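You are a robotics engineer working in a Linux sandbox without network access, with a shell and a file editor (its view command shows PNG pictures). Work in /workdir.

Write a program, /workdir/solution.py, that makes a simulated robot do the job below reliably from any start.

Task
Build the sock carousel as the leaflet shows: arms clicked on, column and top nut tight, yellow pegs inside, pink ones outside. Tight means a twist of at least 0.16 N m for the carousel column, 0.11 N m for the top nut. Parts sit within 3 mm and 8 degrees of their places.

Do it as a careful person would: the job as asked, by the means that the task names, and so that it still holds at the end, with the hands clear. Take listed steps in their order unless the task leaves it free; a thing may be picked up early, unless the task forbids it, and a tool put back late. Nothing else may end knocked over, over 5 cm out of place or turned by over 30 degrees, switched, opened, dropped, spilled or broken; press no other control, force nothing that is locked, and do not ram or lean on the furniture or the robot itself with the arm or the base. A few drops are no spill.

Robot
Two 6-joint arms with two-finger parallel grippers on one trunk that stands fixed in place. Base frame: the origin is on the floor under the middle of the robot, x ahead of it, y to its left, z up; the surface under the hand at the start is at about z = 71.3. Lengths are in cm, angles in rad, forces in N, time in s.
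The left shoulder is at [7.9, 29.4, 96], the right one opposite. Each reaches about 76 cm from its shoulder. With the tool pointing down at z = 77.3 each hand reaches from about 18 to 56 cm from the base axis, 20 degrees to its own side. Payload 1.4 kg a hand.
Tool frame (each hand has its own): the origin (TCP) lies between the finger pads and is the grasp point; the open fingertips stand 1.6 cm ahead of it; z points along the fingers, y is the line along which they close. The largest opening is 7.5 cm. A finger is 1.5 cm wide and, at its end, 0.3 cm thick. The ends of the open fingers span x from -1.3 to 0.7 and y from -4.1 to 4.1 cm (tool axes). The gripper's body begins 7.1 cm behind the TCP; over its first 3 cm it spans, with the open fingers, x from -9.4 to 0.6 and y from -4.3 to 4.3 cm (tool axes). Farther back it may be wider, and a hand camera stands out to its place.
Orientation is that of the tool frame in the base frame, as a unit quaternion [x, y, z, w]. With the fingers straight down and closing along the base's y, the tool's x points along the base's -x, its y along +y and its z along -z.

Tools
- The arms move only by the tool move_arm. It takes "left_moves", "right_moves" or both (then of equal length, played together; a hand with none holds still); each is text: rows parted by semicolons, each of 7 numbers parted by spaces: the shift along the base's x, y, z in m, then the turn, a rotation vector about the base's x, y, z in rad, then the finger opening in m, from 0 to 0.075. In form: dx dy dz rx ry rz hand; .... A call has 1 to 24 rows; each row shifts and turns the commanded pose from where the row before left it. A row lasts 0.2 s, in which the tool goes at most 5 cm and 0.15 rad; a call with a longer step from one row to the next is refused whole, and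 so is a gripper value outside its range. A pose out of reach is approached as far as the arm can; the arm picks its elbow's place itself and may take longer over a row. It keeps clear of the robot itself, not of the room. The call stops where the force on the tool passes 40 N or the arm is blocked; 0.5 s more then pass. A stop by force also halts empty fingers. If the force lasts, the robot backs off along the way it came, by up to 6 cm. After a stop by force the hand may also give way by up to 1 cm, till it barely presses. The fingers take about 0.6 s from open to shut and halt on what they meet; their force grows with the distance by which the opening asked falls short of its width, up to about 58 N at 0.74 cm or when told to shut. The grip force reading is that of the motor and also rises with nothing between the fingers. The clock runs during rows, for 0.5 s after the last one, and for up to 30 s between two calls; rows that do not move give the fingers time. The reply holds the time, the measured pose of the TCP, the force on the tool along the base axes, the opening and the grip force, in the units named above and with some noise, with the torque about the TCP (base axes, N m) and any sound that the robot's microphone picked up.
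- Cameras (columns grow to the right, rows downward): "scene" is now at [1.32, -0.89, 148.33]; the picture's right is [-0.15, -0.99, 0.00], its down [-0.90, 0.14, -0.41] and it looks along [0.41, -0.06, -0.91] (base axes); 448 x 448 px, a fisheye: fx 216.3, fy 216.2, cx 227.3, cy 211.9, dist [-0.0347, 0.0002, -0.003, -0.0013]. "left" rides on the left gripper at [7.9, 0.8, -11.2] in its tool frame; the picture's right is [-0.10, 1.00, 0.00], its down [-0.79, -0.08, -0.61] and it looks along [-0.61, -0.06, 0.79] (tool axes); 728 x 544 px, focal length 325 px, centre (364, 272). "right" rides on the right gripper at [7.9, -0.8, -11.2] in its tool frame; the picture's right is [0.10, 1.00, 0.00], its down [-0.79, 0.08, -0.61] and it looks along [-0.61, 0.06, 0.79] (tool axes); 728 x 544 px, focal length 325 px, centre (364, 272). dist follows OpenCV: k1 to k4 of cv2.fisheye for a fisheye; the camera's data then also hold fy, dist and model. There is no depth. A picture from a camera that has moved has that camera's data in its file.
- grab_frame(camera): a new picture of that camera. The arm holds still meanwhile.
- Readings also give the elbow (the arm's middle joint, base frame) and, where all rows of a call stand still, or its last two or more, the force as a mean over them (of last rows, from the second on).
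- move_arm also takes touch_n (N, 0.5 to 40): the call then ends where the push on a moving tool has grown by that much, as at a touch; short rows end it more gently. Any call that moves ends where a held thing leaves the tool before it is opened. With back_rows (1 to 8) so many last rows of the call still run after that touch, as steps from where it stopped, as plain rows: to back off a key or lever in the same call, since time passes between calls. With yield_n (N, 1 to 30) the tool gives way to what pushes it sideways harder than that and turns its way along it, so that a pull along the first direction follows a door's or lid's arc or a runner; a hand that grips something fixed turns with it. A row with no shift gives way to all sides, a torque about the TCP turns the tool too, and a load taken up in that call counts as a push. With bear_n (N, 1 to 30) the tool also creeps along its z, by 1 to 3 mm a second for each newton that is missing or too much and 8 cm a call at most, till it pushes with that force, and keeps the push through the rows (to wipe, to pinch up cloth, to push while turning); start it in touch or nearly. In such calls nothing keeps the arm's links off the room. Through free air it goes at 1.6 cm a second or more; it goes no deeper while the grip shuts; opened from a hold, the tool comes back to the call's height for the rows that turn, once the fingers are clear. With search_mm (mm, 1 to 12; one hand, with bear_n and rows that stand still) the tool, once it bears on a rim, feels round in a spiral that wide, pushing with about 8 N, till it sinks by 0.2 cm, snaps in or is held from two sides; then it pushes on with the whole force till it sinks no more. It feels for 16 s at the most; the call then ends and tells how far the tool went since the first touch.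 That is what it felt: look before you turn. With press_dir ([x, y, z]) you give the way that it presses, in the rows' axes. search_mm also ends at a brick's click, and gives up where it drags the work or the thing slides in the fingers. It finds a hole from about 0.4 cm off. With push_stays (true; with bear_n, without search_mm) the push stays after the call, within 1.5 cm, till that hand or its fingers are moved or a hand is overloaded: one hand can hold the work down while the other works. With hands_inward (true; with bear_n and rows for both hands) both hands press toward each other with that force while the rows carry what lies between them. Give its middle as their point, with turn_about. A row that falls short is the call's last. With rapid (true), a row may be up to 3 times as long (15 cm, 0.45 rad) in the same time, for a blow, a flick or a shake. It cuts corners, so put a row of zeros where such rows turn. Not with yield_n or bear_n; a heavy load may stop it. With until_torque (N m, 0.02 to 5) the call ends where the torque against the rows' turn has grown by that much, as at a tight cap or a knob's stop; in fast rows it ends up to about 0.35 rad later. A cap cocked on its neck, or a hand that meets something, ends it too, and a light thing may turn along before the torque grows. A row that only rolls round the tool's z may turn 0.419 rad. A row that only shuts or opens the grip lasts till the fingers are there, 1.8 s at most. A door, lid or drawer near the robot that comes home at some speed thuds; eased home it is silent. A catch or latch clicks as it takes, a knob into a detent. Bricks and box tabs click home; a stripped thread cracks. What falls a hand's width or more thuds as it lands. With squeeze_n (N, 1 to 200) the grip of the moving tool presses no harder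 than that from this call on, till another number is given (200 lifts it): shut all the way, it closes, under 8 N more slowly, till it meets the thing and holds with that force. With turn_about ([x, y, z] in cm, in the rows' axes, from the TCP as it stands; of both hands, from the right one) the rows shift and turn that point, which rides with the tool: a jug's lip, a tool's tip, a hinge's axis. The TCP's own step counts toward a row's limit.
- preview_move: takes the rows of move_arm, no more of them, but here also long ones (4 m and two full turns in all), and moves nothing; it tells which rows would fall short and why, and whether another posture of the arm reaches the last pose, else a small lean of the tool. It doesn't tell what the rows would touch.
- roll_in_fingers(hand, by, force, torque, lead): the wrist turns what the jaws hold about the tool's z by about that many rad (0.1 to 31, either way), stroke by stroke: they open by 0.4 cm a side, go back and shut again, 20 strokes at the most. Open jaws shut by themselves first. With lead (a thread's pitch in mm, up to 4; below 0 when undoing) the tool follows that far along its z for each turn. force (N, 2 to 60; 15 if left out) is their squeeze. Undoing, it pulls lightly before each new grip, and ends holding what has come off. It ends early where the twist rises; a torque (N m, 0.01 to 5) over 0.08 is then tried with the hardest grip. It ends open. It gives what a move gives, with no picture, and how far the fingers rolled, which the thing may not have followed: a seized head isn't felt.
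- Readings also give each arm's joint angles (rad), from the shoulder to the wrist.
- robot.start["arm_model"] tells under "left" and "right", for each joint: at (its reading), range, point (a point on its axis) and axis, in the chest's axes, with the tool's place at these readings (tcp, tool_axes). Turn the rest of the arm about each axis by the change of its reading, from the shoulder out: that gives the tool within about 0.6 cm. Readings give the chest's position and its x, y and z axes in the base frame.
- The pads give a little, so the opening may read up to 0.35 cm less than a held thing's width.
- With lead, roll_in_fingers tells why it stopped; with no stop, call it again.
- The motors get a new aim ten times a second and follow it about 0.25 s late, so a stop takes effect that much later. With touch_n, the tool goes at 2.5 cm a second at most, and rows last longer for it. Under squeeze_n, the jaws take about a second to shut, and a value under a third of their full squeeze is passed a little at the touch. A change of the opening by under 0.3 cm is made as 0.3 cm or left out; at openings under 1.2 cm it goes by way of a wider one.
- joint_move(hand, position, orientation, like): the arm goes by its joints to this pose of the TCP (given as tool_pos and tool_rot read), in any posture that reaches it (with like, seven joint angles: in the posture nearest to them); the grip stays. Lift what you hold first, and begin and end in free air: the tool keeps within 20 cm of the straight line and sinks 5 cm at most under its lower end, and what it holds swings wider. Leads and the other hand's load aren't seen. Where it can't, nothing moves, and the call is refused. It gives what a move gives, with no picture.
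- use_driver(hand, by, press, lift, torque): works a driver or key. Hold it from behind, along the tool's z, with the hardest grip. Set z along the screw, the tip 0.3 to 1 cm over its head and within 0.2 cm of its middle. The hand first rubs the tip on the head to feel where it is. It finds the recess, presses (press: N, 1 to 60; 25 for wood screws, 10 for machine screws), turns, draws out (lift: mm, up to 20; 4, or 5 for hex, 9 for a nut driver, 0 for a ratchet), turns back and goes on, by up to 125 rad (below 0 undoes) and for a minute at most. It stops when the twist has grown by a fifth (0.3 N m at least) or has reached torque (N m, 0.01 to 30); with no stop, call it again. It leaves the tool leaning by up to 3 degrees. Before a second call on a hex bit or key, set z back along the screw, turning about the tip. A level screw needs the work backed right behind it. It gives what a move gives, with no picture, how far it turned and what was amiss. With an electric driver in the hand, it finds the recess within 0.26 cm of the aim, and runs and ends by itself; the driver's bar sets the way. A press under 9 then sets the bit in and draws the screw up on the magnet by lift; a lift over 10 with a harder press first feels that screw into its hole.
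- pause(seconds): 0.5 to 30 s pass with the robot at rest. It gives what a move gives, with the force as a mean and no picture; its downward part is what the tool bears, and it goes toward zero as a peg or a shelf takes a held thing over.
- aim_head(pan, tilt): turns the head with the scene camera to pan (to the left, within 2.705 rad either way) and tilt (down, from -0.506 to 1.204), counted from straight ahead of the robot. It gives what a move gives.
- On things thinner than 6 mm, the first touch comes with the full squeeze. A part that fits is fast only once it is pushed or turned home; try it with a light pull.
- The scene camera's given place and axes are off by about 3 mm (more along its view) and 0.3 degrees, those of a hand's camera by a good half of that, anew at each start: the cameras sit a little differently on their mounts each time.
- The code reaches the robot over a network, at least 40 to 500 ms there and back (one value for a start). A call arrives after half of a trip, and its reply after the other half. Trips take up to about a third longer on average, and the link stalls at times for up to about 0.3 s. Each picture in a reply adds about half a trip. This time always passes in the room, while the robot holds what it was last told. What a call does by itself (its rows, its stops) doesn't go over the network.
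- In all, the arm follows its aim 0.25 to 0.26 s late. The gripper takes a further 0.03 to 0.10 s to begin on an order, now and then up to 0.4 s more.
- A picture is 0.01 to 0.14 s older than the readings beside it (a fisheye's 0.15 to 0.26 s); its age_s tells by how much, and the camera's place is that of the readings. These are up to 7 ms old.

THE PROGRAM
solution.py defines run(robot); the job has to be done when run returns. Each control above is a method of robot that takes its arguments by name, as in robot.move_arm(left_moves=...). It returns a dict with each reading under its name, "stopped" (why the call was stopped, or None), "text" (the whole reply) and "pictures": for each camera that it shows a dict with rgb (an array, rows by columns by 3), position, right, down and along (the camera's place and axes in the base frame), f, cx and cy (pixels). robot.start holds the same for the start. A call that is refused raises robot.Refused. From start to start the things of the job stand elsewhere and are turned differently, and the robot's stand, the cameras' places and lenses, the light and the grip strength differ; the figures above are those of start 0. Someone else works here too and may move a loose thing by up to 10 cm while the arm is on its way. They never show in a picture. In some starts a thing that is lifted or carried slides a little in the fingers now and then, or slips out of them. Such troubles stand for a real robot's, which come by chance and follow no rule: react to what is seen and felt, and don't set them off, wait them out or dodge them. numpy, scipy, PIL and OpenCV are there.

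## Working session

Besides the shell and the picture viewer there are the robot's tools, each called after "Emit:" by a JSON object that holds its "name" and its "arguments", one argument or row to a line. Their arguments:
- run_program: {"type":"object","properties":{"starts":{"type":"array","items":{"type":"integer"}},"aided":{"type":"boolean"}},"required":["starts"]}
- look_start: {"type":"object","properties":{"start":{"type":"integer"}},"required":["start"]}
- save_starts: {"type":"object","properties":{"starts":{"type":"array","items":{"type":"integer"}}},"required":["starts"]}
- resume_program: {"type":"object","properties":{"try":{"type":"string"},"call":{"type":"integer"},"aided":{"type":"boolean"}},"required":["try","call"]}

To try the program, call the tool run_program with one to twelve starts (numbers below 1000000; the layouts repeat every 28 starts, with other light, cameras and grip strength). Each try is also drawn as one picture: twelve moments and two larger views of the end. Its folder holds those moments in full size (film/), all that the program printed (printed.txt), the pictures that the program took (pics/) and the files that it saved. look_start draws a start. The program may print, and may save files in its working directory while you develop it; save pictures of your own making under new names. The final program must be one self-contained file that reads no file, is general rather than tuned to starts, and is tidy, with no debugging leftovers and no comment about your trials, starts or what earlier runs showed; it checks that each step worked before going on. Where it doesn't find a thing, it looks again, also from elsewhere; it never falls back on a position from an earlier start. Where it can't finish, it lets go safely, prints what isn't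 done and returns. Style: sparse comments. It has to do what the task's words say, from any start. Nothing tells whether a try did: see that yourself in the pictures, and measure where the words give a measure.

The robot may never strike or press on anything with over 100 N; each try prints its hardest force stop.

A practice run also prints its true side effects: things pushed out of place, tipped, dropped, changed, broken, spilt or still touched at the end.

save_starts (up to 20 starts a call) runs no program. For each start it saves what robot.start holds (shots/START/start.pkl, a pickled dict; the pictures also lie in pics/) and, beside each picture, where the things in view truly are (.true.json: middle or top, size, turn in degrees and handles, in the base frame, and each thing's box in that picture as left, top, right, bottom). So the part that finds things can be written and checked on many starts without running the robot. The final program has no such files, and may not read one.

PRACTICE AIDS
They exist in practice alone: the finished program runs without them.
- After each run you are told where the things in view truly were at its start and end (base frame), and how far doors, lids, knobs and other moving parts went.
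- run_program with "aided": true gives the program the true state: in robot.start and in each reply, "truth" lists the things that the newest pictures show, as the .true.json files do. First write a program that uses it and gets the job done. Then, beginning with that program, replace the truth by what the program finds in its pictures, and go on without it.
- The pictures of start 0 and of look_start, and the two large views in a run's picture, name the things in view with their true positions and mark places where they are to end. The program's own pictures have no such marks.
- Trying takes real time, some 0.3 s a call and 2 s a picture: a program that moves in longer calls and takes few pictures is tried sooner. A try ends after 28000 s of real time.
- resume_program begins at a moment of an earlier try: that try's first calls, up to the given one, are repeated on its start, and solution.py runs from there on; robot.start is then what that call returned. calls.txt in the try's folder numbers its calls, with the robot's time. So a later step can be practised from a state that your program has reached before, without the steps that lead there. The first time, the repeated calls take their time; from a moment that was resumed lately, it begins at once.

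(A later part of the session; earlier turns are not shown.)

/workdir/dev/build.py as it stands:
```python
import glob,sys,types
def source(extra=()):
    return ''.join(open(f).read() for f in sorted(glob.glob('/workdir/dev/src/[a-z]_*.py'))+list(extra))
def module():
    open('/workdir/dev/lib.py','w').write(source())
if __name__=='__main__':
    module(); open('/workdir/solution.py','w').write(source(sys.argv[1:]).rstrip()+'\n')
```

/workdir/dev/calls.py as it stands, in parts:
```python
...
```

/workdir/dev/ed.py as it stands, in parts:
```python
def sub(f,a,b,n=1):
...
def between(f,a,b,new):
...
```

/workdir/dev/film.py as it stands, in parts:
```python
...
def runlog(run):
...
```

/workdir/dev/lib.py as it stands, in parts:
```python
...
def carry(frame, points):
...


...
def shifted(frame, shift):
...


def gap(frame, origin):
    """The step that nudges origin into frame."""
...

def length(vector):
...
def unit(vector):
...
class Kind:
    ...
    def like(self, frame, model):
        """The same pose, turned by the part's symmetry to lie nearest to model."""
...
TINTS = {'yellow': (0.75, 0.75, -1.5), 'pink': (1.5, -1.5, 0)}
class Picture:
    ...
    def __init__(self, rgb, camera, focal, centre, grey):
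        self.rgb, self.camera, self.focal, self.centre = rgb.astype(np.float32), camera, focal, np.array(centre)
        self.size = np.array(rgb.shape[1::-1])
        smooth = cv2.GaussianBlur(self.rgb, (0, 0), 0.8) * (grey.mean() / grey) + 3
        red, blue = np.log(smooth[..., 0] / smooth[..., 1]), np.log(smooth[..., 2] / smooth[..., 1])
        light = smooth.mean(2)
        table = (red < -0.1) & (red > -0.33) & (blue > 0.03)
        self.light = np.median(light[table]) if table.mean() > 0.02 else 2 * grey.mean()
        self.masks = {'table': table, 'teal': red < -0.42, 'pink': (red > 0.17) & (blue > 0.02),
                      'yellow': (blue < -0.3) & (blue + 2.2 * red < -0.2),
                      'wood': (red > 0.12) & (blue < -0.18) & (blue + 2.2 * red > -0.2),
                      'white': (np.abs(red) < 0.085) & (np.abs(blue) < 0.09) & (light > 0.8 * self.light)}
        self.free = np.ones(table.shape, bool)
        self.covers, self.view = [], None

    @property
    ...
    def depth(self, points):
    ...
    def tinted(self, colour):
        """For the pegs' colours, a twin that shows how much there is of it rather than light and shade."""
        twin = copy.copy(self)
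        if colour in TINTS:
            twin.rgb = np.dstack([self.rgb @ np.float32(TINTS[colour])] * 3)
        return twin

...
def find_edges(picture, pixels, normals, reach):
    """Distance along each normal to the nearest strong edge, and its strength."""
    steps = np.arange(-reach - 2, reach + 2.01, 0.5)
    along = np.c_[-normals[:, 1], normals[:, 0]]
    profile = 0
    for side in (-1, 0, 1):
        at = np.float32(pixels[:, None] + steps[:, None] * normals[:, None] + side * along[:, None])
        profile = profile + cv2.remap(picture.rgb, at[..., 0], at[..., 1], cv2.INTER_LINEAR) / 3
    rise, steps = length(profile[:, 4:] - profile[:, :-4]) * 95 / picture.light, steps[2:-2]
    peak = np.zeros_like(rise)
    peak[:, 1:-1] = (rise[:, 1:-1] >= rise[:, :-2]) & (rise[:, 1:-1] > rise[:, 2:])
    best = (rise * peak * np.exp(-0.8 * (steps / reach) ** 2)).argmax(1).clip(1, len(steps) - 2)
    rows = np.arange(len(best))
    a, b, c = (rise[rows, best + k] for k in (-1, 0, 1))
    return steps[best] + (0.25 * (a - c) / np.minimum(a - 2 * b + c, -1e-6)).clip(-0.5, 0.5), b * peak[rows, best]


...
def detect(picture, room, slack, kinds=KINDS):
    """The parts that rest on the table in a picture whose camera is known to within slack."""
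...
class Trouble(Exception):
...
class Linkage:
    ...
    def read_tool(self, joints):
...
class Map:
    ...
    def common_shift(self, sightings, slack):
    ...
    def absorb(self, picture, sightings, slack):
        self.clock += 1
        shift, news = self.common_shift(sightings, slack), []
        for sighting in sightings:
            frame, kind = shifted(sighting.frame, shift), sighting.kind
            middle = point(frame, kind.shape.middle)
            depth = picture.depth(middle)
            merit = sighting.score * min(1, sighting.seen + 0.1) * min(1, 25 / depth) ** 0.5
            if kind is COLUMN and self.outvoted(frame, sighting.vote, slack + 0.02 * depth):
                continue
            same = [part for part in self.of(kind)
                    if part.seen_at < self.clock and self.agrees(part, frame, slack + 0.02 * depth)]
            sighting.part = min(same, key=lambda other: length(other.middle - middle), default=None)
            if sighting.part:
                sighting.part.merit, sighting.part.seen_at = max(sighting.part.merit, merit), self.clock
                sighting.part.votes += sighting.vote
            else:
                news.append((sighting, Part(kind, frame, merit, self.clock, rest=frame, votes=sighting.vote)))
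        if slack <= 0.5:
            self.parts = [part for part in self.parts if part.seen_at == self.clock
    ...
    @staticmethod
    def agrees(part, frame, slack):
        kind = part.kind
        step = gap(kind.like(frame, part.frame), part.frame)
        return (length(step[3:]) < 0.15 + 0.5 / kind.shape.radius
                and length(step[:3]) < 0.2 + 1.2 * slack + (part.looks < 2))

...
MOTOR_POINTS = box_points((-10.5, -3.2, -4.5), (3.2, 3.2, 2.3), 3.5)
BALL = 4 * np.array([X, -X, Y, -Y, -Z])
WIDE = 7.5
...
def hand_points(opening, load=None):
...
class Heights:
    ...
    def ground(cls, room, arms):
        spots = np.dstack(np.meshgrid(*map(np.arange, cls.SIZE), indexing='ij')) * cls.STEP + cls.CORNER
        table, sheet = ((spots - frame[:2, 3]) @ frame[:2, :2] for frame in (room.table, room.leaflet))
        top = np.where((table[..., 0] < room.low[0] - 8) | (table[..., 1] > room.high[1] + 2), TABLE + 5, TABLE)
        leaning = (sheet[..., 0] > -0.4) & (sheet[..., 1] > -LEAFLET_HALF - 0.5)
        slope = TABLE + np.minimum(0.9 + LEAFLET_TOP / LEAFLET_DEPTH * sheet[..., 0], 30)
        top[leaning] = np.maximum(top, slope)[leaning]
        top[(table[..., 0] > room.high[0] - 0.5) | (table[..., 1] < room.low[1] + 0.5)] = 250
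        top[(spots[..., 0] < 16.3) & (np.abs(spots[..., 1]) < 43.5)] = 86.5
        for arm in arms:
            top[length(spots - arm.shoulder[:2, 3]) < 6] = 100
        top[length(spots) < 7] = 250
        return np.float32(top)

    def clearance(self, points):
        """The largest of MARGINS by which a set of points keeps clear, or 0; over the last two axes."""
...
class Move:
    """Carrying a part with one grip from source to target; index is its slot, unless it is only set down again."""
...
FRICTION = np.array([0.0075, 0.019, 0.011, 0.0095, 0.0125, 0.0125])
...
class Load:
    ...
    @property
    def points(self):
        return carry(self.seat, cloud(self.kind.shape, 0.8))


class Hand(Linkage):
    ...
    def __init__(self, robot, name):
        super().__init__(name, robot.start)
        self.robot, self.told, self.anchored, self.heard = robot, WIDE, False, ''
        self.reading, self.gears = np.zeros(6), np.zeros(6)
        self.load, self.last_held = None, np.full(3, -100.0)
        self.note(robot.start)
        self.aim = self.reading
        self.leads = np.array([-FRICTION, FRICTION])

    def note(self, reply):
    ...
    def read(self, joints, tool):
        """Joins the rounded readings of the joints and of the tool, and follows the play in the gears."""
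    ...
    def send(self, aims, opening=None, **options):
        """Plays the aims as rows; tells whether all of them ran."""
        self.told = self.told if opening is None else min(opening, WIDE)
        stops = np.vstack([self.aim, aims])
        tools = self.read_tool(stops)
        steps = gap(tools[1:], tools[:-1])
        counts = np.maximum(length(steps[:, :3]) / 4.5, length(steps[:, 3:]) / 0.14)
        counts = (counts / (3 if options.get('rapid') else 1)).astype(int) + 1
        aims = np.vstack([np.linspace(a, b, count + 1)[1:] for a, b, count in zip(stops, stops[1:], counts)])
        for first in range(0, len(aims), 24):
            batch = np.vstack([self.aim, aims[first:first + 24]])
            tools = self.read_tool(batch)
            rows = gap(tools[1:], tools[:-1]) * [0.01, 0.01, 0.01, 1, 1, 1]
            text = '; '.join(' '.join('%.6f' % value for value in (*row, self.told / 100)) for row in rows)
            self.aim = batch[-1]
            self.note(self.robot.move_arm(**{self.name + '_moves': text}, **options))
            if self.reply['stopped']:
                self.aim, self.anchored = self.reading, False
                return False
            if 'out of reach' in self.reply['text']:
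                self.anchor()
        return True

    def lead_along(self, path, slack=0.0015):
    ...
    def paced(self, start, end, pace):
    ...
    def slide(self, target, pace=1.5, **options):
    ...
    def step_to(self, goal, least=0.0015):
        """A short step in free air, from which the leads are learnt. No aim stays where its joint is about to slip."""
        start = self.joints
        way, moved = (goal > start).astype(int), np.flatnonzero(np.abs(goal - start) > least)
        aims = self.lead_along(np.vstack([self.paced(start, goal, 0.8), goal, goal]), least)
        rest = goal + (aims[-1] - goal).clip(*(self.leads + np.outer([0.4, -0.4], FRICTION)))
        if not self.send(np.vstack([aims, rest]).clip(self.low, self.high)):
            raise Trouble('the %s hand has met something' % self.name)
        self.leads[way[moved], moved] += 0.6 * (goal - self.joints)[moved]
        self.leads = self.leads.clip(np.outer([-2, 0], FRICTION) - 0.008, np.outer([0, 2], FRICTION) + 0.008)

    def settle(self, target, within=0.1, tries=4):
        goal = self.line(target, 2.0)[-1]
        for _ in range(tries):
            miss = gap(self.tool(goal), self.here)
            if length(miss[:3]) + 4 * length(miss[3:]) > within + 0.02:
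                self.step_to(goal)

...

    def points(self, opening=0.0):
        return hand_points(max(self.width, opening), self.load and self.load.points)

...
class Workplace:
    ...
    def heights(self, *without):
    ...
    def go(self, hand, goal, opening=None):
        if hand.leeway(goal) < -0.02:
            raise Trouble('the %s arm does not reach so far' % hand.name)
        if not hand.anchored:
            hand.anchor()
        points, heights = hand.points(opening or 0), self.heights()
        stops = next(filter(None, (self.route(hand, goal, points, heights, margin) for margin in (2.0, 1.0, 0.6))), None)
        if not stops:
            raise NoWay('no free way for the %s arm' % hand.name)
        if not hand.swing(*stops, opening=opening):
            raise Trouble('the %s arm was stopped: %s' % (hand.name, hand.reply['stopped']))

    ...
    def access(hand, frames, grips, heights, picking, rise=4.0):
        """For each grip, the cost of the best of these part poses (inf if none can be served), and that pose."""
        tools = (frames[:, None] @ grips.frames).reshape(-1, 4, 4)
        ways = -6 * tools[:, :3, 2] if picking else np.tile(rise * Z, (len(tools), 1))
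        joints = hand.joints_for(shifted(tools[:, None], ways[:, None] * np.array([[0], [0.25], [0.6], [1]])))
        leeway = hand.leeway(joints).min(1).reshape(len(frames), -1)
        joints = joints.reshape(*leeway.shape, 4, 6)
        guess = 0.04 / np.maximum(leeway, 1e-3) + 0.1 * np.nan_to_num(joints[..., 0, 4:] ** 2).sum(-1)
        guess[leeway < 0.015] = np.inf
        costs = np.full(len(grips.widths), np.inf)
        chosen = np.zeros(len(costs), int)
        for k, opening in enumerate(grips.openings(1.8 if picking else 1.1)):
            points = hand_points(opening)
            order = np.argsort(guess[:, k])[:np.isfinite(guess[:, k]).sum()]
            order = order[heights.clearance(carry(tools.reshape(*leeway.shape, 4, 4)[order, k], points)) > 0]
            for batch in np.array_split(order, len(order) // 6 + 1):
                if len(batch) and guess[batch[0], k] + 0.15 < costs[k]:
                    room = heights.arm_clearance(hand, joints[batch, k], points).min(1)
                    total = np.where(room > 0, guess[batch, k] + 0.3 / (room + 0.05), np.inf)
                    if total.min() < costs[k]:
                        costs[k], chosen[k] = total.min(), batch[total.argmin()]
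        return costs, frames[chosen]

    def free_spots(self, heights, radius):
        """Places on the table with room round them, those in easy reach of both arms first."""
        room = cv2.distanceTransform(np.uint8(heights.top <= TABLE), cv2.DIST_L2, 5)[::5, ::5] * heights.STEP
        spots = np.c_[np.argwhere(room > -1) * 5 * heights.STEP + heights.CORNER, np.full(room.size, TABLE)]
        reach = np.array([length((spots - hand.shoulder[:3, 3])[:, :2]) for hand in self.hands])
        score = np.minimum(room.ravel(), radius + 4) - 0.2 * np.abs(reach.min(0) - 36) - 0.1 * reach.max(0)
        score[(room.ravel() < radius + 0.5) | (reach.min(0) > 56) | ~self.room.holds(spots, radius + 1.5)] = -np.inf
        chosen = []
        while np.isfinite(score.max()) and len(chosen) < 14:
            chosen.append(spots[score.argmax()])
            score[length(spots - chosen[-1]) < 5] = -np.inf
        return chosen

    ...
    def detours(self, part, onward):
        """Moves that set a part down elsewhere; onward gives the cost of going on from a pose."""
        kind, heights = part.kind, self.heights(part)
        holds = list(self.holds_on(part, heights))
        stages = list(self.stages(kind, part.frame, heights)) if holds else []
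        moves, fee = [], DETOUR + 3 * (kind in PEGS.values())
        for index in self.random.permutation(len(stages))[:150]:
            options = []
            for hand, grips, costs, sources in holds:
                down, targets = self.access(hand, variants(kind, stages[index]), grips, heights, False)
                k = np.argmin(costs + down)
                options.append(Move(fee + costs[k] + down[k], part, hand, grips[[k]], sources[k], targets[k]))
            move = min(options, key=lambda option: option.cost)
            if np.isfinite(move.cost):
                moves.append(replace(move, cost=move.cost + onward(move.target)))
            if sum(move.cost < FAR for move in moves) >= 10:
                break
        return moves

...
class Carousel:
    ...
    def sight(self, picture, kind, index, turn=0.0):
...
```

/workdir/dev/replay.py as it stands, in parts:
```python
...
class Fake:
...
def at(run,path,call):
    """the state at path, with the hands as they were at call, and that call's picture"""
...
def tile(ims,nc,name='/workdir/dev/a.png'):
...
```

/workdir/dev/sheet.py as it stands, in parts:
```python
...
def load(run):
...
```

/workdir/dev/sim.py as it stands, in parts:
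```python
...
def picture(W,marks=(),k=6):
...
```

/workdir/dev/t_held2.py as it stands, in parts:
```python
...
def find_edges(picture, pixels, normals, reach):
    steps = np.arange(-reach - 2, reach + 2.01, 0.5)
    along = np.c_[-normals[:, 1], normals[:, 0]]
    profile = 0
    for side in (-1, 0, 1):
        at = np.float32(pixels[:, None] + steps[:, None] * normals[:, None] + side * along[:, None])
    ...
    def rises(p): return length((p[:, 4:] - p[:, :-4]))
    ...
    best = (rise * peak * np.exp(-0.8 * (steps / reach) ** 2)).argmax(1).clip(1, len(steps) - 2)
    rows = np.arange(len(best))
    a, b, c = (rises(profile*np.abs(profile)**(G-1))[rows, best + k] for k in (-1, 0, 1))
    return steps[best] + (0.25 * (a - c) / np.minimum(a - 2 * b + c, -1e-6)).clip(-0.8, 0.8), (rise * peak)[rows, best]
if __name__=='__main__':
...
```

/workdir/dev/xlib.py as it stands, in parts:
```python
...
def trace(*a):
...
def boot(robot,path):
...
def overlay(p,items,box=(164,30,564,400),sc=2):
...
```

View /workdir/dev/a.png

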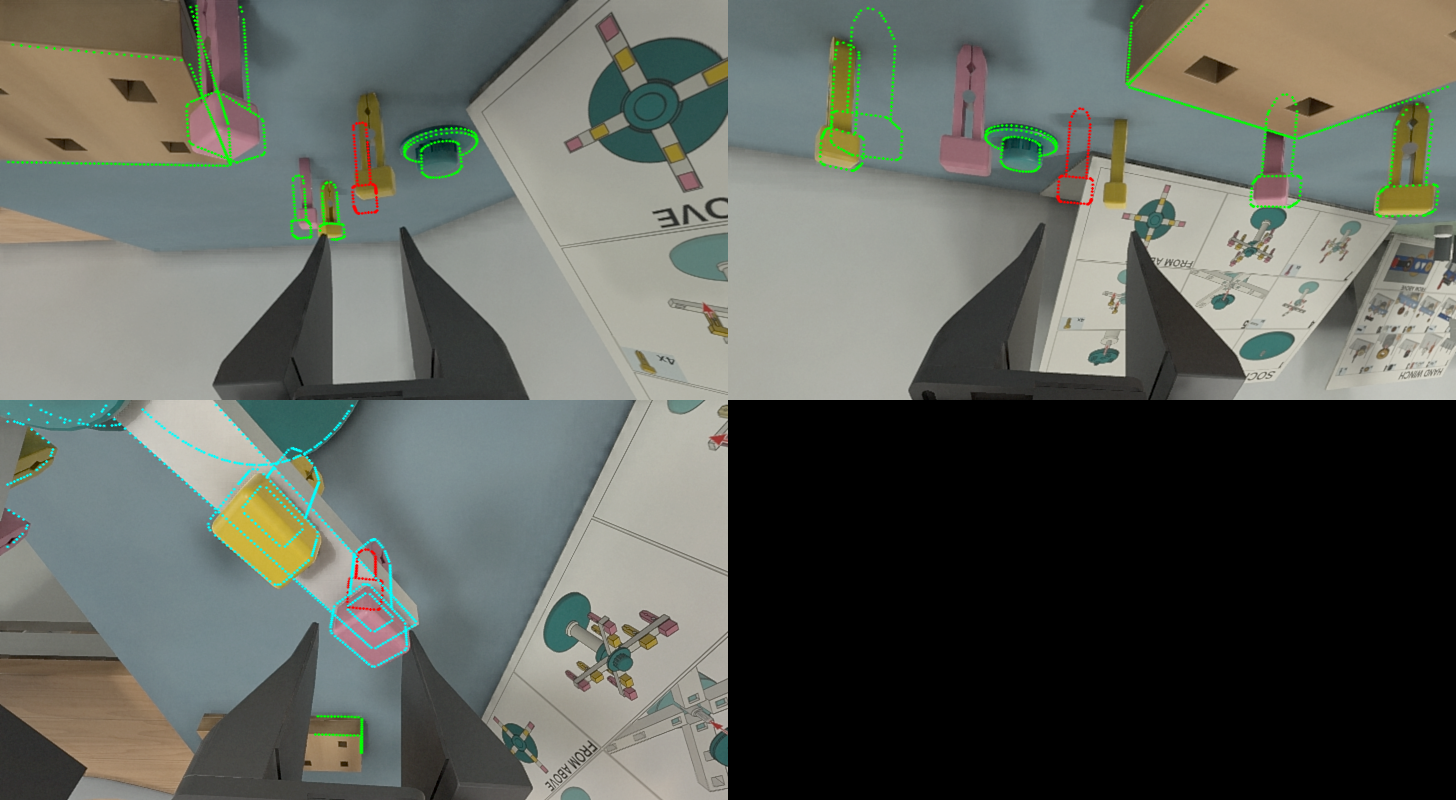

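```bash
cd /workdir && cat > dev/moved.py <<'EOF'
"""things that moved between two looks, while not near the fingers of a shut hand"""
import sys,numpy as np
from film import runlog
for run in sys.argv[1:]:
    d,L=runlog(run); last={}; T=open(d+'/trace.txt').read()
    import re; moves=[(int(m[1]),m[2]) for m in re.finditer(r'\[(\d+)\] move (\D+) \d',T)]
    for e in L['log']:
        if e['kind']!='grab_frame' or 'r' not in e: continue
        things={}
        for t in e['r'].get('truth') or []: things.setdefault(t['name'],[]).append(t)
        for name,ts in things.items():
            if not any(w in name for w in ('peg','arm','hub','nut','column','foot')): continue
            for t in ts:
                c=np.array(t['centre']); old=last.setdefault(name,[])
                if c[2]>80.5: continue
                k=min(old,key=lambda o:np.linalg.norm(o[0]-c),default=None)
                if k is not None and np.linalg.norm(k[0]-c)<0.45: k[1]=e['n']; continue
                if e['n']>45+L['log'][0]['n']:
                    cur=[w for n,w in moves if n<e['n']][-1:]
                    if not cur or cur[0].split()[-1] not in name or 'block' in name: print(run,'call',e['n'],name,t['centre'],'tilt',t['tilt'],'was',k and k[0],'at',k and k[1],'during',cur)
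                old.append([c,e['n']])
EOF
dev/py dev/moved.py 51.0 51.2 51.4 51.6 51.8 51.9 | cut -c1-200; dev/py dev/calls.py 51.6 519 528 nut | cut -c1-170
```

```text
51.0 call 96 yellow sock peg [39.4, 12.9, 76.6] tilt 22 was [40.2 12.  76.6] at 83 during ['column']
51.0 call 104 yellow sock peg [38.9, 13.9, 74.6] tilt 85 was [39.4 12.9 76.6] at 96 during ['column']
51.0 call 239 weighted carousel foot [57.7, 16.0, 79.7] tilt 116 was [32.7 24.5 75.8] at 202 during ['hub']
51.0 call 239 carousel column [62.7, 13.2, 76.9] tilt 116 was [55.8 14.1 75.6] at 52 during ['hub']
51.0 call 246 yellow sock peg [66.9, -2.7, 74.6] tilt 85 was [67.  -0.1 76.6] at 239 during ['hub']
51.0 call 248 weighted carousel foot [57.0, 15.3, 79.8] tilt 114 was [57.7 16.  79.7] at 246 during ['nut']
51.0 call 248 carousel column [61.5, 11.6, 77.2] tilt 114 was [62.7 13.2 76.9] at 246 during ['nut']
51.0 call 252 weighted carousel foot [57.5, 15.5, 79.7] tilt 116 was [57.7 16.  79.7] at 246 during ['nut']
51.0 call 252 yellow sock peg [55.3, 11.9, 74.6] tilt 85 was [54.4 14.  74.6] at 202 during ['nut']
51.0 call 252 pink sock peg [52.2, 13.3, 74.8] tilt 83 was [46.7 18.  76.6] at 202 during ['nut']
51.0 call 252 carousel column [61.8, 11.8, 76.8] tilt 116 was [61.5 11.6 77.2] at 248 during ['nut']
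51.0 call 260 weighted carousel foot [56.8, 14.7, 79.7] tilt 116 was [57.  15.3 79.8] at 248 during ['nut']
51.0 call 260 carousel column [60.9, 10.8, 76.9] tilt 116 was [61.5 11.6 77.2] at 248 during ['nut']
51.0 call 270 carousel arm [32.7, 1.5, 74.5] tilt 0 was [37.4 -1.4 74.5] at 268 during ['hub']
51.0 call 277 weighted carousel foot [50.0, 12.1, 79.7] tilt 116 was [56.8 14.7 79.7] at 270 during ['hub']
51.0 call 277 carousel arm [47.1, 7.5, 74.5] tilt 0 was [48.4  8.9 74.5] at 270 during ['hub']
51.0 call 277 carousel column [53.8, 7.9, 76.8] tilt 116 was [55.8 14.1 75.6] at 52 during ['hub']
51.0 call 288 weighted carousel foot [50.7, 12.8, 79.7] tilt 116 was [50.  12.1 79.7] at 286 during ['hub']
51.0 call 288 carousel column [54.7, 8.8, 76.9] tilt 116 was [53.8  7.9 76.8] at 286 during ['hub']
51.0 call 292 carousel column [53.3, 7.5, 76.8] tilt 116 was [53.8  7.9 76.8] at 286 during ['hub']
51.0 call 302 carousel column [54.3, 8.4, 76.9] tilt 116 was [54.7  8.8 76.9] at 299 during ['hub']
51.0 call 305 pink sock peg [45.0, 10.7, 74.8] tilt 83 was [52.2 13.3 74.8] at 252 during ['hub']
51.0 call 322 weighted carousel foot [52.3, 14.0, 79.7] tilt 116 was [50.7 12.8 79.7] at 319 during ['hub']
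51.0 call 322 carousel column [55.4, 9.2, 76.9] tilt 116 was [54.7  8.8 76.9] at 319 during ['hub']
51.0 call 328 weighted carousel foot [51.8, 13.6, 79.7] tilt 117 was [52.3 14.  79.7] at 325 during ['hub']
51.0 call 332 crank arm [12.8, 38.8, 75.4] tilt 0 was None at None during ['hub']
51.0 call 338 weighted carousel foot [53.5, 14.3, 79.7] tilt 116 was [52.3 14.  79.7] at 325 during ['hub']
51.0 call 338 carousel column [56.0, 9.1, 76.8] tilt 116 was [55.4  9.2 76.9] at 325 during ['hub']
51.2 call 66 thumb nut [22.8, 40.8, 74.7] tilt 0 was None at None during ['column']
51.2 call 94 crank arm [12.8, 31.7, 75.4] tilt 0 was None at None during ['column']
51.2 call 172 thumb nut [18.7, 44.9, 74.7] tilt 0 was [22.8 40.8 74.7] at 128 during ['hub']
51.6 call 55 thumb nut [19.3, 44.3, 74.7] tilt 0 was [15.2 48.4 74.7] at 34 during ['arm']
51.6 call 551 yellow sock peg [59.6, -1.3, 74.8] tilt 83 was [59.8  2.7 76.6] at 546 during ['nut']
51.8 call 55 thumb nut [55.0, 12.7, 74.7] tilt 0 was None at None during ['column']
51.9 call 60 crank arm [36.5, 28.3, 75.4] tilt 0 was None at None during ['yellow peg']
51.9 call 105 thumb nut [50.0, 27.7, 74.7] tilt 0 was None at None during ['column']
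51.9 call 105 thumb nut [50.0, 33.5, 74.7] tilt 0 was [50.  27.7 74.7] at 105 during ['column']
519 look left
520 move_ l 16 to 0.000 [66.2   4.25 80.58] w 0.0 F [-7.8, 3.9, 1.0]   [([67.8, 3.6, 75.0], -68.0, 0)]
521 look left
522 move_ l 7 to 0.000 [67.01  3.91 79.13] w 0.0 F [-4.1, 1.6, 0.7]   [([67.8, 3.6, 75.0], -68.0, 0)]
523 move_ l 4 to 0.000 [66.94  3.99 78.68] w 0.0 F [-3.6, 2.6, 1.2]   [([67.8, 3.6, 75.0], -68.0, 0)]
524 move_ l 4 to 0.000 [66.82  3.95 78.15] w 0.0 F [-2.8, 0.9, 1.9]   [([67.8, 3.6, 75.0], -68.0, 0)]
525 move_ l 3 to 0.000 [66.74  3.98 76.91] w 0.0 F [0.6, 0.2, 2.7]   [([67.8, 3.6, 75.0], -68.0, 0)]
526 move_ l 6 to 0.000 [67.73  1.48 75.86] w 0.0 F [-8.3, 4.6, 2.9]   [([67.8, 3.7, 75.0], -68.0, 0)]
527 move_ l 6 to 0.000 [67.67  1.62 78.67] w 0.0 F [3.2, -1.9, -2.2]   [([67.8, 3.7, 75.0], -68.0, 0)]
528 look left
```

```bash
cd /workdir && cat > dev/maperr.py <<'EOF'
from replay import *
for arg in sys.argv[1:]:
    run,st=arg.split(':'); d,L=runlog(run); W=boot(Fake(L),d+'/state_%s.pkl'%st)[1]
    T=L['start']['truth']+[t for e in L['log'] if e['n']<=int(st) and 'r' in e and e['kind']=='grab_frame' for t in e['r']['truth']]
    print(arg)
    for q in W.map.parts:
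        w=q.kind.name.split()[0]; c=min([np.array(t['centre']) for t in T if w in t['name']],key=lambda c:length(c-q.middle))
        if length(c-q.middle)>0.6: print('  ',q.kind.name,q.middle,'err',q.middle-c,'looks',q.looks,'notes',sum(n[0] is q for v in W.map.views for n in v.notes),'merit %.2f'%q.merit)
EOF
dev/py dev/maperr.py 51.6:45 51.6:519 51.6:528 51.8:44 51.8:683
```

```text
51.6:45
51.6:519
51.6:528
   pink peg [66.11 -8.54 76.63] err [ 2.11 -3.04  0.03] looks 1 notes 1 merit 0.65
   yellow peg [61.61  0.64 76.65] err [ 1.81 -2.06  0.05] looks 1 notes 0 merit 0.55
51.8:44
   arm [ 33.92 -30.18  74.5 ] err [-0.68  0.02  0.  ] looks 9 notes 10 merit 0.99
   yellow peg [ 31.38 -22.3   76.64] err [-0.72  0.    0.04] looks 8 notes 8 merit 0.98
   yellow peg [ 30.55 -58.02  76.65] err [-0.65 -0.02  0.05] looks 6 notes 6 merit 0.97
   arm [ 39.38 -33.4   74.51] err [-0.72  0.    0.01] looks 12 notes 13 merit 0.97
   yellow peg [ 54.93 -54.85  76.65] err [-0.77 -0.05  0.05] looks 9 notes 9 merit 0.96
   pink peg [ 28.8  -27.83  76.65] err [-0.7   0.07  0.05] looks 5 notes 5 merit 0.96
   pink peg [ 27.53 -35.15  76.66] err [-0.67  0.05  0.06] looks 9 notes 9 merit 0.96
   arm [ 44.11 -30.02  74.5 ] err [-0.79 -0.02  0.  ] looks 11 notes 10 merit 0.95
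   arm [ 36.14 -55.89  74.49] err [-0.66 -0.09 -0.01] looks 5 notes 5 merit 0.95
   nut [ 43.93 -55.07  75.  ] err [-0.67 -0.07  0.  ] looks 7 notes 8 merit 0.93
   pink peg [ 46.2  -20.45  76.65] err [-0.8  -0.05  0.05] looks 10 notes 10 merit 0.92
   pink peg [ 54.43 -29.94  76.65] err [-0.87  0.06  0.05] looks 2 notes 2 merit 0.89
   yellow peg [ 50.42 -21.32  76.64] err [-0.78 -0.02  0.04] looks 6 notes 6 merit 0.88
   hub [ 53.67 -37.53  75.04] err [-0.73 -0.03 -0.06] looks 11 notes 12 merit 0.83
   peg block [ 36.84 -44.55  75.19] err [-0.66 -0.05 -0.01] looks 6 notes 6 merit 0.82
   column [ 55.25 -20.1   75.59] err [-0.75 -0.1  -0.01] looks 3 notes 3 merit 0.67
51.8:683
   pink peg [ 46.22 -20.46  76.65] err [-0.78 -0.06  0.05] looks 15 notes 15 merit 0.96
   peg block [ 36.83 -44.51  75.19] err [-0.67 -0.01 -0.01] looks 9 notes 8 merit 0.82
```

```bash
cd /workdir && cat > /tmp/b.py <<'EOF'
from replay import *
ims=[]
for run,st,n in (('51.6',519,521),('51.6',519,528)):
    W,h,p=at(run,st,n); S=detect(p,W.room,0.25)
    print(run,n,p.eye,h.joints,W.map.common_shift(S,0.25),[ (s.kind.name,round(float(s.score),2),s.frame[:2,3]) for s in S])
    ims.append(overlay(p,[(q.kind.shape,q.frame,(0,255,0)) for q in W.map.parts],(0,0,728,544),1))
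tile(ims,2)
EOF
dev/py /tmp/b.py; grep -E '^\[(519|52[0-8]|54[0-9]|55[01])\]' runs/051_start6/trace.txt | cut -c1-170; dev/py dev/calls.py 51.6 540 551 nut | cut -c1-150
```

```text
51.6 521 [52.59  8.66 81.93] [-0.43  1.16  0.93  0.2  -0.16 -0.13] [-0.17  0.24 -0.  ] [('nut', 0.84, array([67.8 ,  3.33])), ('yellow peg', 0.73, array([59.56,  2.49])), ('yellow peg', 0.53, array([ 87.54, -28.13])), ('pink peg', 0.91, array([63.92, -5.78]))]
51.6 528 [54.07  6.06 80.45] [-0.47  1.43  0.43  0.45 -0.19 -0.14] [0. 0. 0.] [('pink peg', 0.66, array([66.34, -8.81]))]
[519] inspect arm 3 -0.01 met 0.94 150.00 colour 0.87 0.96
[519] move nut 7.80 left [0.91] [0.41] [0.] None [67.56  3.6  75.01]
[521] confirm nut 0.78 108.00 0.87 [ 0.16 -0.17 -0.01  0.   -0.    0.09] [-0.01  0.    0.01]
[525] drag from [-0.09  0.02 -0.11  0.    0.    0.  ] [0.6 0.2 2.7] [([67.8, 3.6, 75.0], -68.0, 0, 74.0)]
[526] drag to [ 0.95 -2.47 -1.29  0.01  0.03 -0.  ] [-8.3  4.6  2.9] [ 0.6  -1.04  0.  ]
[528] dragged [([67.8, 3.7, 75.0], -68.0, 0, 74.0)]
[528] move yellow peg 6.17 left [-0.56] [0.16] [1.38] None [61.61  0.64 76.65]
[540] confirm yellow peg 0.39 60.67 0.00 [-0.32 -0.46 -0.03  0.    0.   -0.1 ] [ 0.05  0.09 -0.03]
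[540] TROUBLE the yellow peg is not where it was
[540] move nut 9.77 left [0.91] [0.41] [0.] None [67.83  3.64 75.02]
[546] confirm nut 0.76 108.00 0.82 [ 0.06  0.18  0.03  0.   -0.    0.04] [-0.02  0.01  0.01]
[548] drag from [-0.87  0.41 -1.51  0.02  0.04  0.  ] [-4.6  2.   1.5] [([67.8, 3.7, 75.0], -68.0, 0, 74.0)]
[549] drag to [-0.26 -2.3  -1.62  0.03  0.04  0.01] [-8.2  5.1  1.6] [ 0.52 -2.95  0.  ]
[551] dragged [([69.0, 1.8, 75.0], -61.0, 0, 74.0)]
[551] move nut 1.97 left [0.91] [0.41] [2.85] 0 [68.46  0.99 75.03]
540 look right
541 move_ r 24 to 0.038 [ 17.28 -49.53 101.29] w 3.91 F [1.1, -1.9, 0.8]   [([67.8, 3.7, 75.0], -68.0, 0)]
542 move_ r 2 to 0.038 [ 12.69 -47.32 102.41] w 3.91 F [1.9, -2.7, 1.6]   [([67.8, 3.7, 75.0], -68.0, 0)]
543 joint l 1  [ 12.72  47.22 101.84] w 3.31 F [-0.3, 0.5, -0.9]   [([19.3, 44.3, 74.7], 135.0, 0)]
544 move_ l 24 to 0.000 [61.91  6.19 84.27] w 0.0 F [-5.6, 2.0, 0.3]   [([67.8, 3.7, 75.0], -68.0, 0)]
545 move_ l 2 to 0.000 [65.29  5.05 79.54] w 0.0 F [-6.7, 2.7, 1.7]   [([67.8, 3.7, 75.0], -68.0, 0)]
546 look left
547 move_ l 6 to 0.000 [66.58  5.98 78.05] w 0.0 F [-4.7, 2.2, 1.2]   [([67.8, 3.7, 75.0], -68.0, 0)]
548 move_ l 4 to 0.000 [65.59  6.02 75.14] w 0.0 F [-4.6, 2.0, 1.5]   [([67.8, 3.7, 75.0], -68.0, 0)]
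549 move_ l 7 to 0.000 [66.2   3.31 75.16] w 0.0 F [-8.2, 5.1, 1.6]   [([69.0, 1.9, 75.0], -62.0, 0)]
550 move_ l 6 to 0.000 [65.97  3.43 77.77] w 0.0 F [1.1, 0.9, -2.2]   [([69.0, 1.8, 75.0], -61.0, 0)]
551 look left
```

View /workdir/dev/a.png

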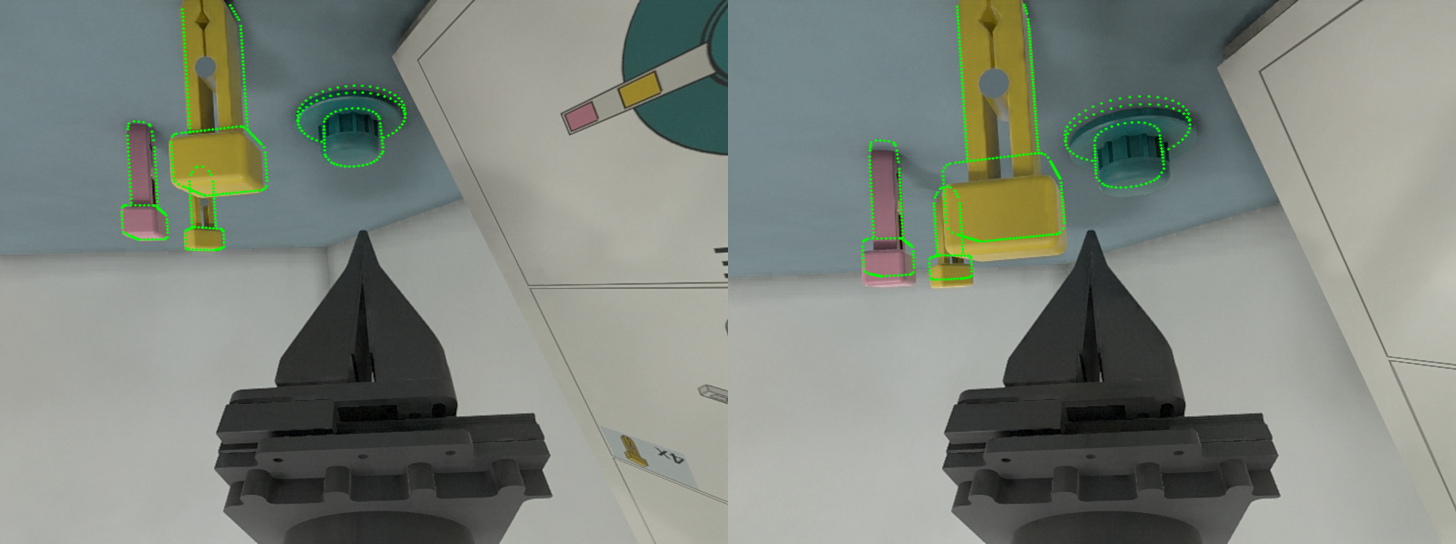

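```bash
cd /workdir && cp -r dev/src dev/src051 && cat dev/ed.py && cat > /tmp/e.py <<'EOF'
from ed import *
# vision: gamma
sub('c_vision','''        self.covers, self.view = [], None
''','''        self.covers, self.view, self.gamma = [], None, 2.7
''')
sub('c_vision','''            twin.rgb = np.dstack([self.rgb @ np.float32(TINTS[colour])] * 3)''','''            twin.rgb, twin.gamma = np.dstack([self.rgb @ np.float32(TINTS[colour])] * 3), 1''')
sub('c_vision','''    """Distance along each normal to the nearest strong edge, and its strength."""''','''    """Distance along each normal to the nearest strong edge, and its strength. Blur is even only in linear light."""''')
sub('c_vision','''    rows = np.arange(len(best))
    a, b, c = (rise[rows, best + k] for k in (-1, 0, 1))
    return steps[best] + (0.25 * (a - c) / np.minimum(a - 2 * b + c, -1e-6)).clip(-0.5, 0.5), b * peak[rows, best]''','''    rows, linear = np.arange(len(best)), profile ** picture.gamma
    a, b, c = (length(linear[rows, best + k + 4] - linear[rows, best + k]) for k in (-1, 0, 1))
    return steps[best] + (0.25 * (a - c) / np.minimum(a - 2 * b + c, -1e-6)).clip(-0.8, 0.8), (rise * peak)[rows, best]''')
# map
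sub('d_arm','''            depth = picture.depth(middle)
            merit = sighting.score * min(1, sighting.seen + 0.1) * min(1, 25 / depth) ** 0.5''','''            depth, sight = picture.depth(middle), unit(middle - picture.eye)
            merit = sighting.score * min(1, sighting.seen + 0.1) * min(1, 25 / depth, abs(sight[2]) / 0.45) ** 0.5''')
sub('d_arm','''self.agrees(part, frame, slack + 0.02 * depth)]''','''self.agrees(part, frame, slack + 0.02 * depth, sight)]''')
sub('d_arm','''    def agrees(part, frame, slack):
        kind = part.kind
        step = gap(kind.like(frame, part.frame), part.frame)
''','''    def agrees(part, frame, slack, sight=np.zeros(3)):
        kind = part.kind
        step = gap(kind.like(frame, part.frame), part.frame)
        step[:3] -= 0.75 * (step[:3] @ sight) * sight
''')
# space
sub('e_space','spots[..., 0] < 16.3','spots[..., 0] < 17.5')
sub('e_space','2.64','2.85',4)
sub('e_space','''BALL = 4''','''SIGHT_LINES = np.linspace([(7.9, 0, -17), (7.9, 0, -13.6)], (1.5, 0, -2), 14).reshape(-1, 3)
BALL = 4''')
# hand
between('f_hand','''        stops = np.vstack([self.aim, aims])
        tools = self.read_tool(stops)''','''            tools = self.read_tool(batch)''','''        while len(aims):
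            stops = np.vstack([self.aim, aims])
            tools = self.read_tool(stops)
            steps = gap(tools[1:], tools[:-1]) / (3 if options.get('rapid') else 1)
            counts = np.maximum(length(steps[:, :3]) / 4.5, length(steps[:, 3:]) / 0.14).astype(int) + 2
            aims = np.vstack([np.linspace(a, b, count)[1:] for a, b, count in zip(stops, stops[1:], counts)])
            batch, aims = np.vstack([self.aim, aims[:24]]), aims[24:]
''')
sub('f_hand','''        self.leads = np.array([-FRICTION, FRICTION])
''','''        self.leads = self.usual_leads = np.array([-FRICTION, FRICTION])
''')
between('f_hand','''        start = self.joints
        way, moved''','''    def settle(''','''        start, goal = self.joints, goal.clip(self.low + FRICTION, self.high - FRICTION)
        aims = self.lead_along(np.vstack([self.paced(start, goal, 0.8), goal, goal]), least)
        rest = goal + (aims[-1] - goal).clip(*(self.leads + np.outer([0.4, -0.4], FRICTION)))
        if not self.send(np.vstack([aims, rest]).clip(self.low, self.high)):
            raise Trouble('the %s hand has met something' % self.name)
        if 'out of reach' not in self.reply['text']:
            leads = self.leads + 0.6 * (goal - self.joints).clip(-0.01, 0.01) * (np.outer([-1, 1], goal - start) > least)
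            self.leads = leads.clip(np.outer([-2, 0], FRICTION) - 0.008, np.outer([0, 2], FRICTION) + 0.008)
            self.usual_leads = 0.88 * self.usual_leads + 0.12 * self.leads

''')
# job
between('g_job','''        points, heights = hand.points(opening or 0), self.heights()''','''        stops = next(filter''','''        hand.leads, heights, points = hand.usual_leads, self.heights(), hand.points()
        if opening is not None:
            points = hand_points(min(opening, WIDE))
            swept = np.vstack([hand_points(width) for width in np.linspace(hand.width, min(opening, WIDE), 6)])
            for _ in range(3):
                if heights.clearance(carry(hand.here, swept)) < 0.6:
                    hand.slide(shifted(hand.here, 2.5 * Z))
''')
sub('f_hand','''    def points(self, opening=0.0):
        return hand_points(max(self.width, opening), self.load and self.load.points)''','''    def points(self):
        return hand_points(self.width, self.load and self.load.points)''')
sub('g_job','''        guess[leeway < 0.015] = np.inf
''','''        guess[leeway < 0.015] = np.inf
        if picking:
            guess += 2.5 * (heights.clearance(carry(tools, SIGHT_LINES)) == 0).reshape(guess.shape)
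''')
sub('g_job','''        score[(room.ravel()''','''        score -= 0.5 * np.maximum(0, 28 - spots[:, 0])
        score[(room.ravel()''')
sub('g_job','''                k = np.argmin(costs + down)
                options.append(Move(fee + costs[k] + down[k],''','''                k = np.argmin(costs + 2 * down)
                options.append(Move(fee + costs[k] + 2 * down[k],''')
sub('g_job','DETOUR + 3 * (kind','DETOUR - 0.3 + 3 * (kind')
EOF
dev/py /tmp/e.py; grep -n "points(" dev/src/*.py | grep -v def | cut -c1-150; cat dev/simall; sed -n 1,60p dev/sim.py
```

```text
def sub(f,a,b,n=1):
    f='/workdir/dev/src/'+f if '/' not in f else f
    s=open(f).read(); assert s.count(a)>=1,(f,a); assert n==0 or s.count(a)==n,(f,a,s.count(a)); open(f,'w').write(s.replace(a,b))
def between(f,a,b,new):
    f='/workdir/dev/src/'+f if '/' not in f else f
    s=open(f).read(); i=s.index(a); j=s.index(b,i) if b else len(s); open(f,'w').write(s[:i]+new+s[j:])
dev/src/e_space.py:26:BODY_POINTS = np.vstack([box_points((-10.3, -5, -8.6), (0.6, 5, -5.9), 1.7),
dev/src/e_space.py:27:                         carry(pose([8.6, 0, -12], -0.66 * Y), box_points((-1.25, -2.1, -1.25), (1.25, 2.1, 1.25), 1.4)),
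dev/src/e_space.py:30:MOTOR_POINTS = box_points((-10.5, -3.2, -4.5), (3.2, 3.2, 2.3), 3.5)
dev/src/f_hand.py:199:        return hand_points(max(self.width, opening), self.load and self.load.points)
dev/src/g_job.py:79:        points, heights = hand.points(opening or 0), self.heights()
dev/src/g_job.py:113:        joints = joints[self.heights().arm_clearance(hand, joints + [0, 0.06, 0, 0, 0, 0], hand_points(WIDE)) >= 2]
dev/src/g_job.py:121:        joints, shows = self.viewpoints(hand, np.array([part.middle for part in self.map.parts]), 1 + 0 * looks, 1500)
dev/src/g_job.py:144:        spots = box_points((10, -85, TABLE + 1), (85, 45, TABLE + 1), 2.5)
dev/src/g_job.py:151:            options = [(hand, *view) for hand in self.hands for view in zip(*self.viewpoints(hand, spots, weights, 300))]
dev/src/g_job.py:173:            points = hand_points(opening)
dev/src/g_job.py:267:        body, points = carry(part.frame, cloud(part.kind.shape, 0.8)) + 0.2 * Z, hand_points(0)
dev/src/h_build.py:455:            joints, shows = self.viewpoints(hand, spots, np.ones(len(spots)), 300)
dev/src/h_build.py:580:            kind, low = hand.load and hand.load.kind, self.heights().clearance(carry(hand.here, hand.points())) < 2
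dev/src/h_build.py:718:                    steps = np.cumprod(surroundings.arm_clearance(hand, joints, hand_points(3.5)).min(1) >= 1).sum()
#!/bin/bash
cd /workdir; A=${1:-"list(range(28))"}
(timeout 570 python3 dev/sim.py "$A[::2]" a > /tmp/s1.txt 2>&1 &  timeout 570 python3 dev/sim.py "$A[1::2]" b > /tmp/s2.txt 2>&1; wait); cat /tmp/s1.txt /tmp/s2.txt | cut -c1-${2:-330}
"""offline planning on true layouts: python3 dev/sim.py 'starts' [v]"""
import sys,time,json,pickle; sys.path.insert(0,'/workdir/dev')
import build
exec(build.source()); np.set_printoptions(precision=1,suppress=True,linewidth=200)
def trace(*a): pass
NAMES={'weighted carousel foot':FOOT,'carousel hub':HUB,'carousel arm':ARM,'yellow sock peg':PEGS['yellow'],'pink sock peg':PEGS['pink'],'carousel column':COLUMN,'top nut':NUT,'peg block':BLOCK}
class Rob: pass
DB=pickle.load(open('/workdir/dev/truth.pkl','rb'))
def state(path):
    reg={'kind%d'%i:k for i,k in enumerate(KINDS)}; reg.update({'cls'+n:v for n,v in globals().items() if isinstance(v,type)}); reg['robot']=None; reg['none']=None
    class U(pickle.Unpickler):
        def persistent_load(s,k): return reg[k]
    return U(open(path,'rb')).load()
def world(s):
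    W=state(DB[s]['state']); old=W.map.parts; W.map.parts=[]; W.doubt=0
    p=DB[s]['scene']; W.room=W.map.room=Room(plan_view(dict(p,rgb=cv2.imdecode(p['rgb'],1))))
    for t in DB[s]['things']:
        if t['name']=='carousel leaflet': W.room.leaflet=pose([*t['centre'][:2],74],heading(W.room.leaflet[:3,0])*Z)@pose(-9.65*X)
    W.ground=Heights.ground(W.room,W.hands)
    for h in W.hands: h.aim=h.reading=W.parking(h); h.errors=USUAL_ERRORS.copy()
    for t in DB[s]['things']:
        c=np.array(t['centre'])
        if t['name']=='weighted carousel foot': W.carousel=Carousel(c); W.carousel.spun=about(Z,W.random.uniform(0,PI/2))
        elif t['name'] in NAMES:
            k=NAMES[t['name']]; rest=k.rests[0][0]; yaw=np.radians(t['yaw'])
            if k is COLUMN:
                m=[p for p in old if p.kind is COLUMN][0]; rest=UPRIGHT if t['tilt']<10 else rest; yaw=heading(m.frame[:3,2])
            f=lying_at(k,rest,yaw,c)
            if k in PEGS.values():
                if t['tilt']>20: f=pose(c)@about(Z,np.radians(LEAN_YAW))@about(X,np.radians(t['tilt']))@pose(-k.shape.middle)
                else: f=shifted(f,(t['foot_top_z'][0]-74)*Z)
            W.map.parts.append(Part(k,f,0.9,looks=3,rest=f))
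    return W
LEAN_YAW=45
def picture(W,marks=(),k=6):
    H=W.heights(); im=np.uint8(255-np.clip((H.top-74)*25+40*(H.top>74),0,255)); im=cv2.cvtColor(im,cv2.COLOR_GRAY2BGR)
    P=lambda p:(int((p[1]-H.CORNER[1])/H.STEP),int((p[0]-H.CORNER[0])/H.STEP))
    for h in W.hands:
        for r in (56,66,72): cv2.circle(im,P(h.shoulder[:2,3]),int(r/H.STEP),(200,150,150),1)
    for q in W.map.parts:
        col={'yellow':(0,200,220),'pink':(180,100,255),'teal':(140,140,0),'wood':(30,90,160),'white':(255,100,0)}[q.kind.colour]
        cv2.fillConvexPoly(im,cv2.convexHull(np.int32([P(p) for p in carry(q.frame,q.kind.shape.corners)])),col)
        if q.kind is ARM: cv2.circle(im,P(point(q.frame,[PIN_HOLE,0,0])),3,(0,0,0),-1)
    for p in marks: cv2.circle(im,P(p),22,(0,0,255),2)
    return np.ascontiguousarray(im[150:530,100:760][::-1,::-1])
if __name__=='__main__':
  ims=[]
  for s in eval(sys.argv[1]):
    t0=time.time()
    try: W=world(s)
    except Exception as e: print(s,'no world',repr(e)); continue
    C=W.carousel; out=[]; bad=[]; im0=None; marks=[]; W0=world(s)
    for kind in FITTINGS:
        n=0
        while W.loose(kind) and W.map.of(kind):
            try:
                m=(not C.count(ARM) and W.rescue()) or W.choose(kind); n+=1
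                if n>8+kind.count: raise Trouble('loops')
            except Trouble as e:
                ps=list(W.map.of(kind)); bad.append((kind.name,str(e)[:20],[(p.middle[:2],int(min(length((p.middle-h.shoulder[:3,3])[:2]) for h in W.hands))) for p in ps])); marks+=[p.middle for p in ps]Traceback (most recent call last):
  File "/tmp/e.py", line 3, in <module>
    sub('c_vision','''        self.covers, self.view = [], None
    ~~~^^^^^^^^^^^^^^^^^^^^^^^^^^^^^^^^^^^^^^^^^^^^^^^^^^^^^^^^
    ''','''        self.covers, self.view, self.gamma = [], None, 2.7
    ^^^^^^^^^^^^^^^^^^^^^^^^^^^^^^^^^^^^^^^^^^^^^^^^^^^^^^^^^^^^^^^^^
    ''')
    ^^^^
  File "/workdir/dev/ed.py", line 3, in sub
    s=open(f).read(); assert s.count(a)>=1,(f,a); assert n==0 or s.count(a)==n,(f,a,s.count(a)); open(f,'w').write(s.replace(a,b))
      ~~~~^^^
FileNotFoundError: [Errno 2] No such file or directory: '/workdir/dev/src/c_vision'
```

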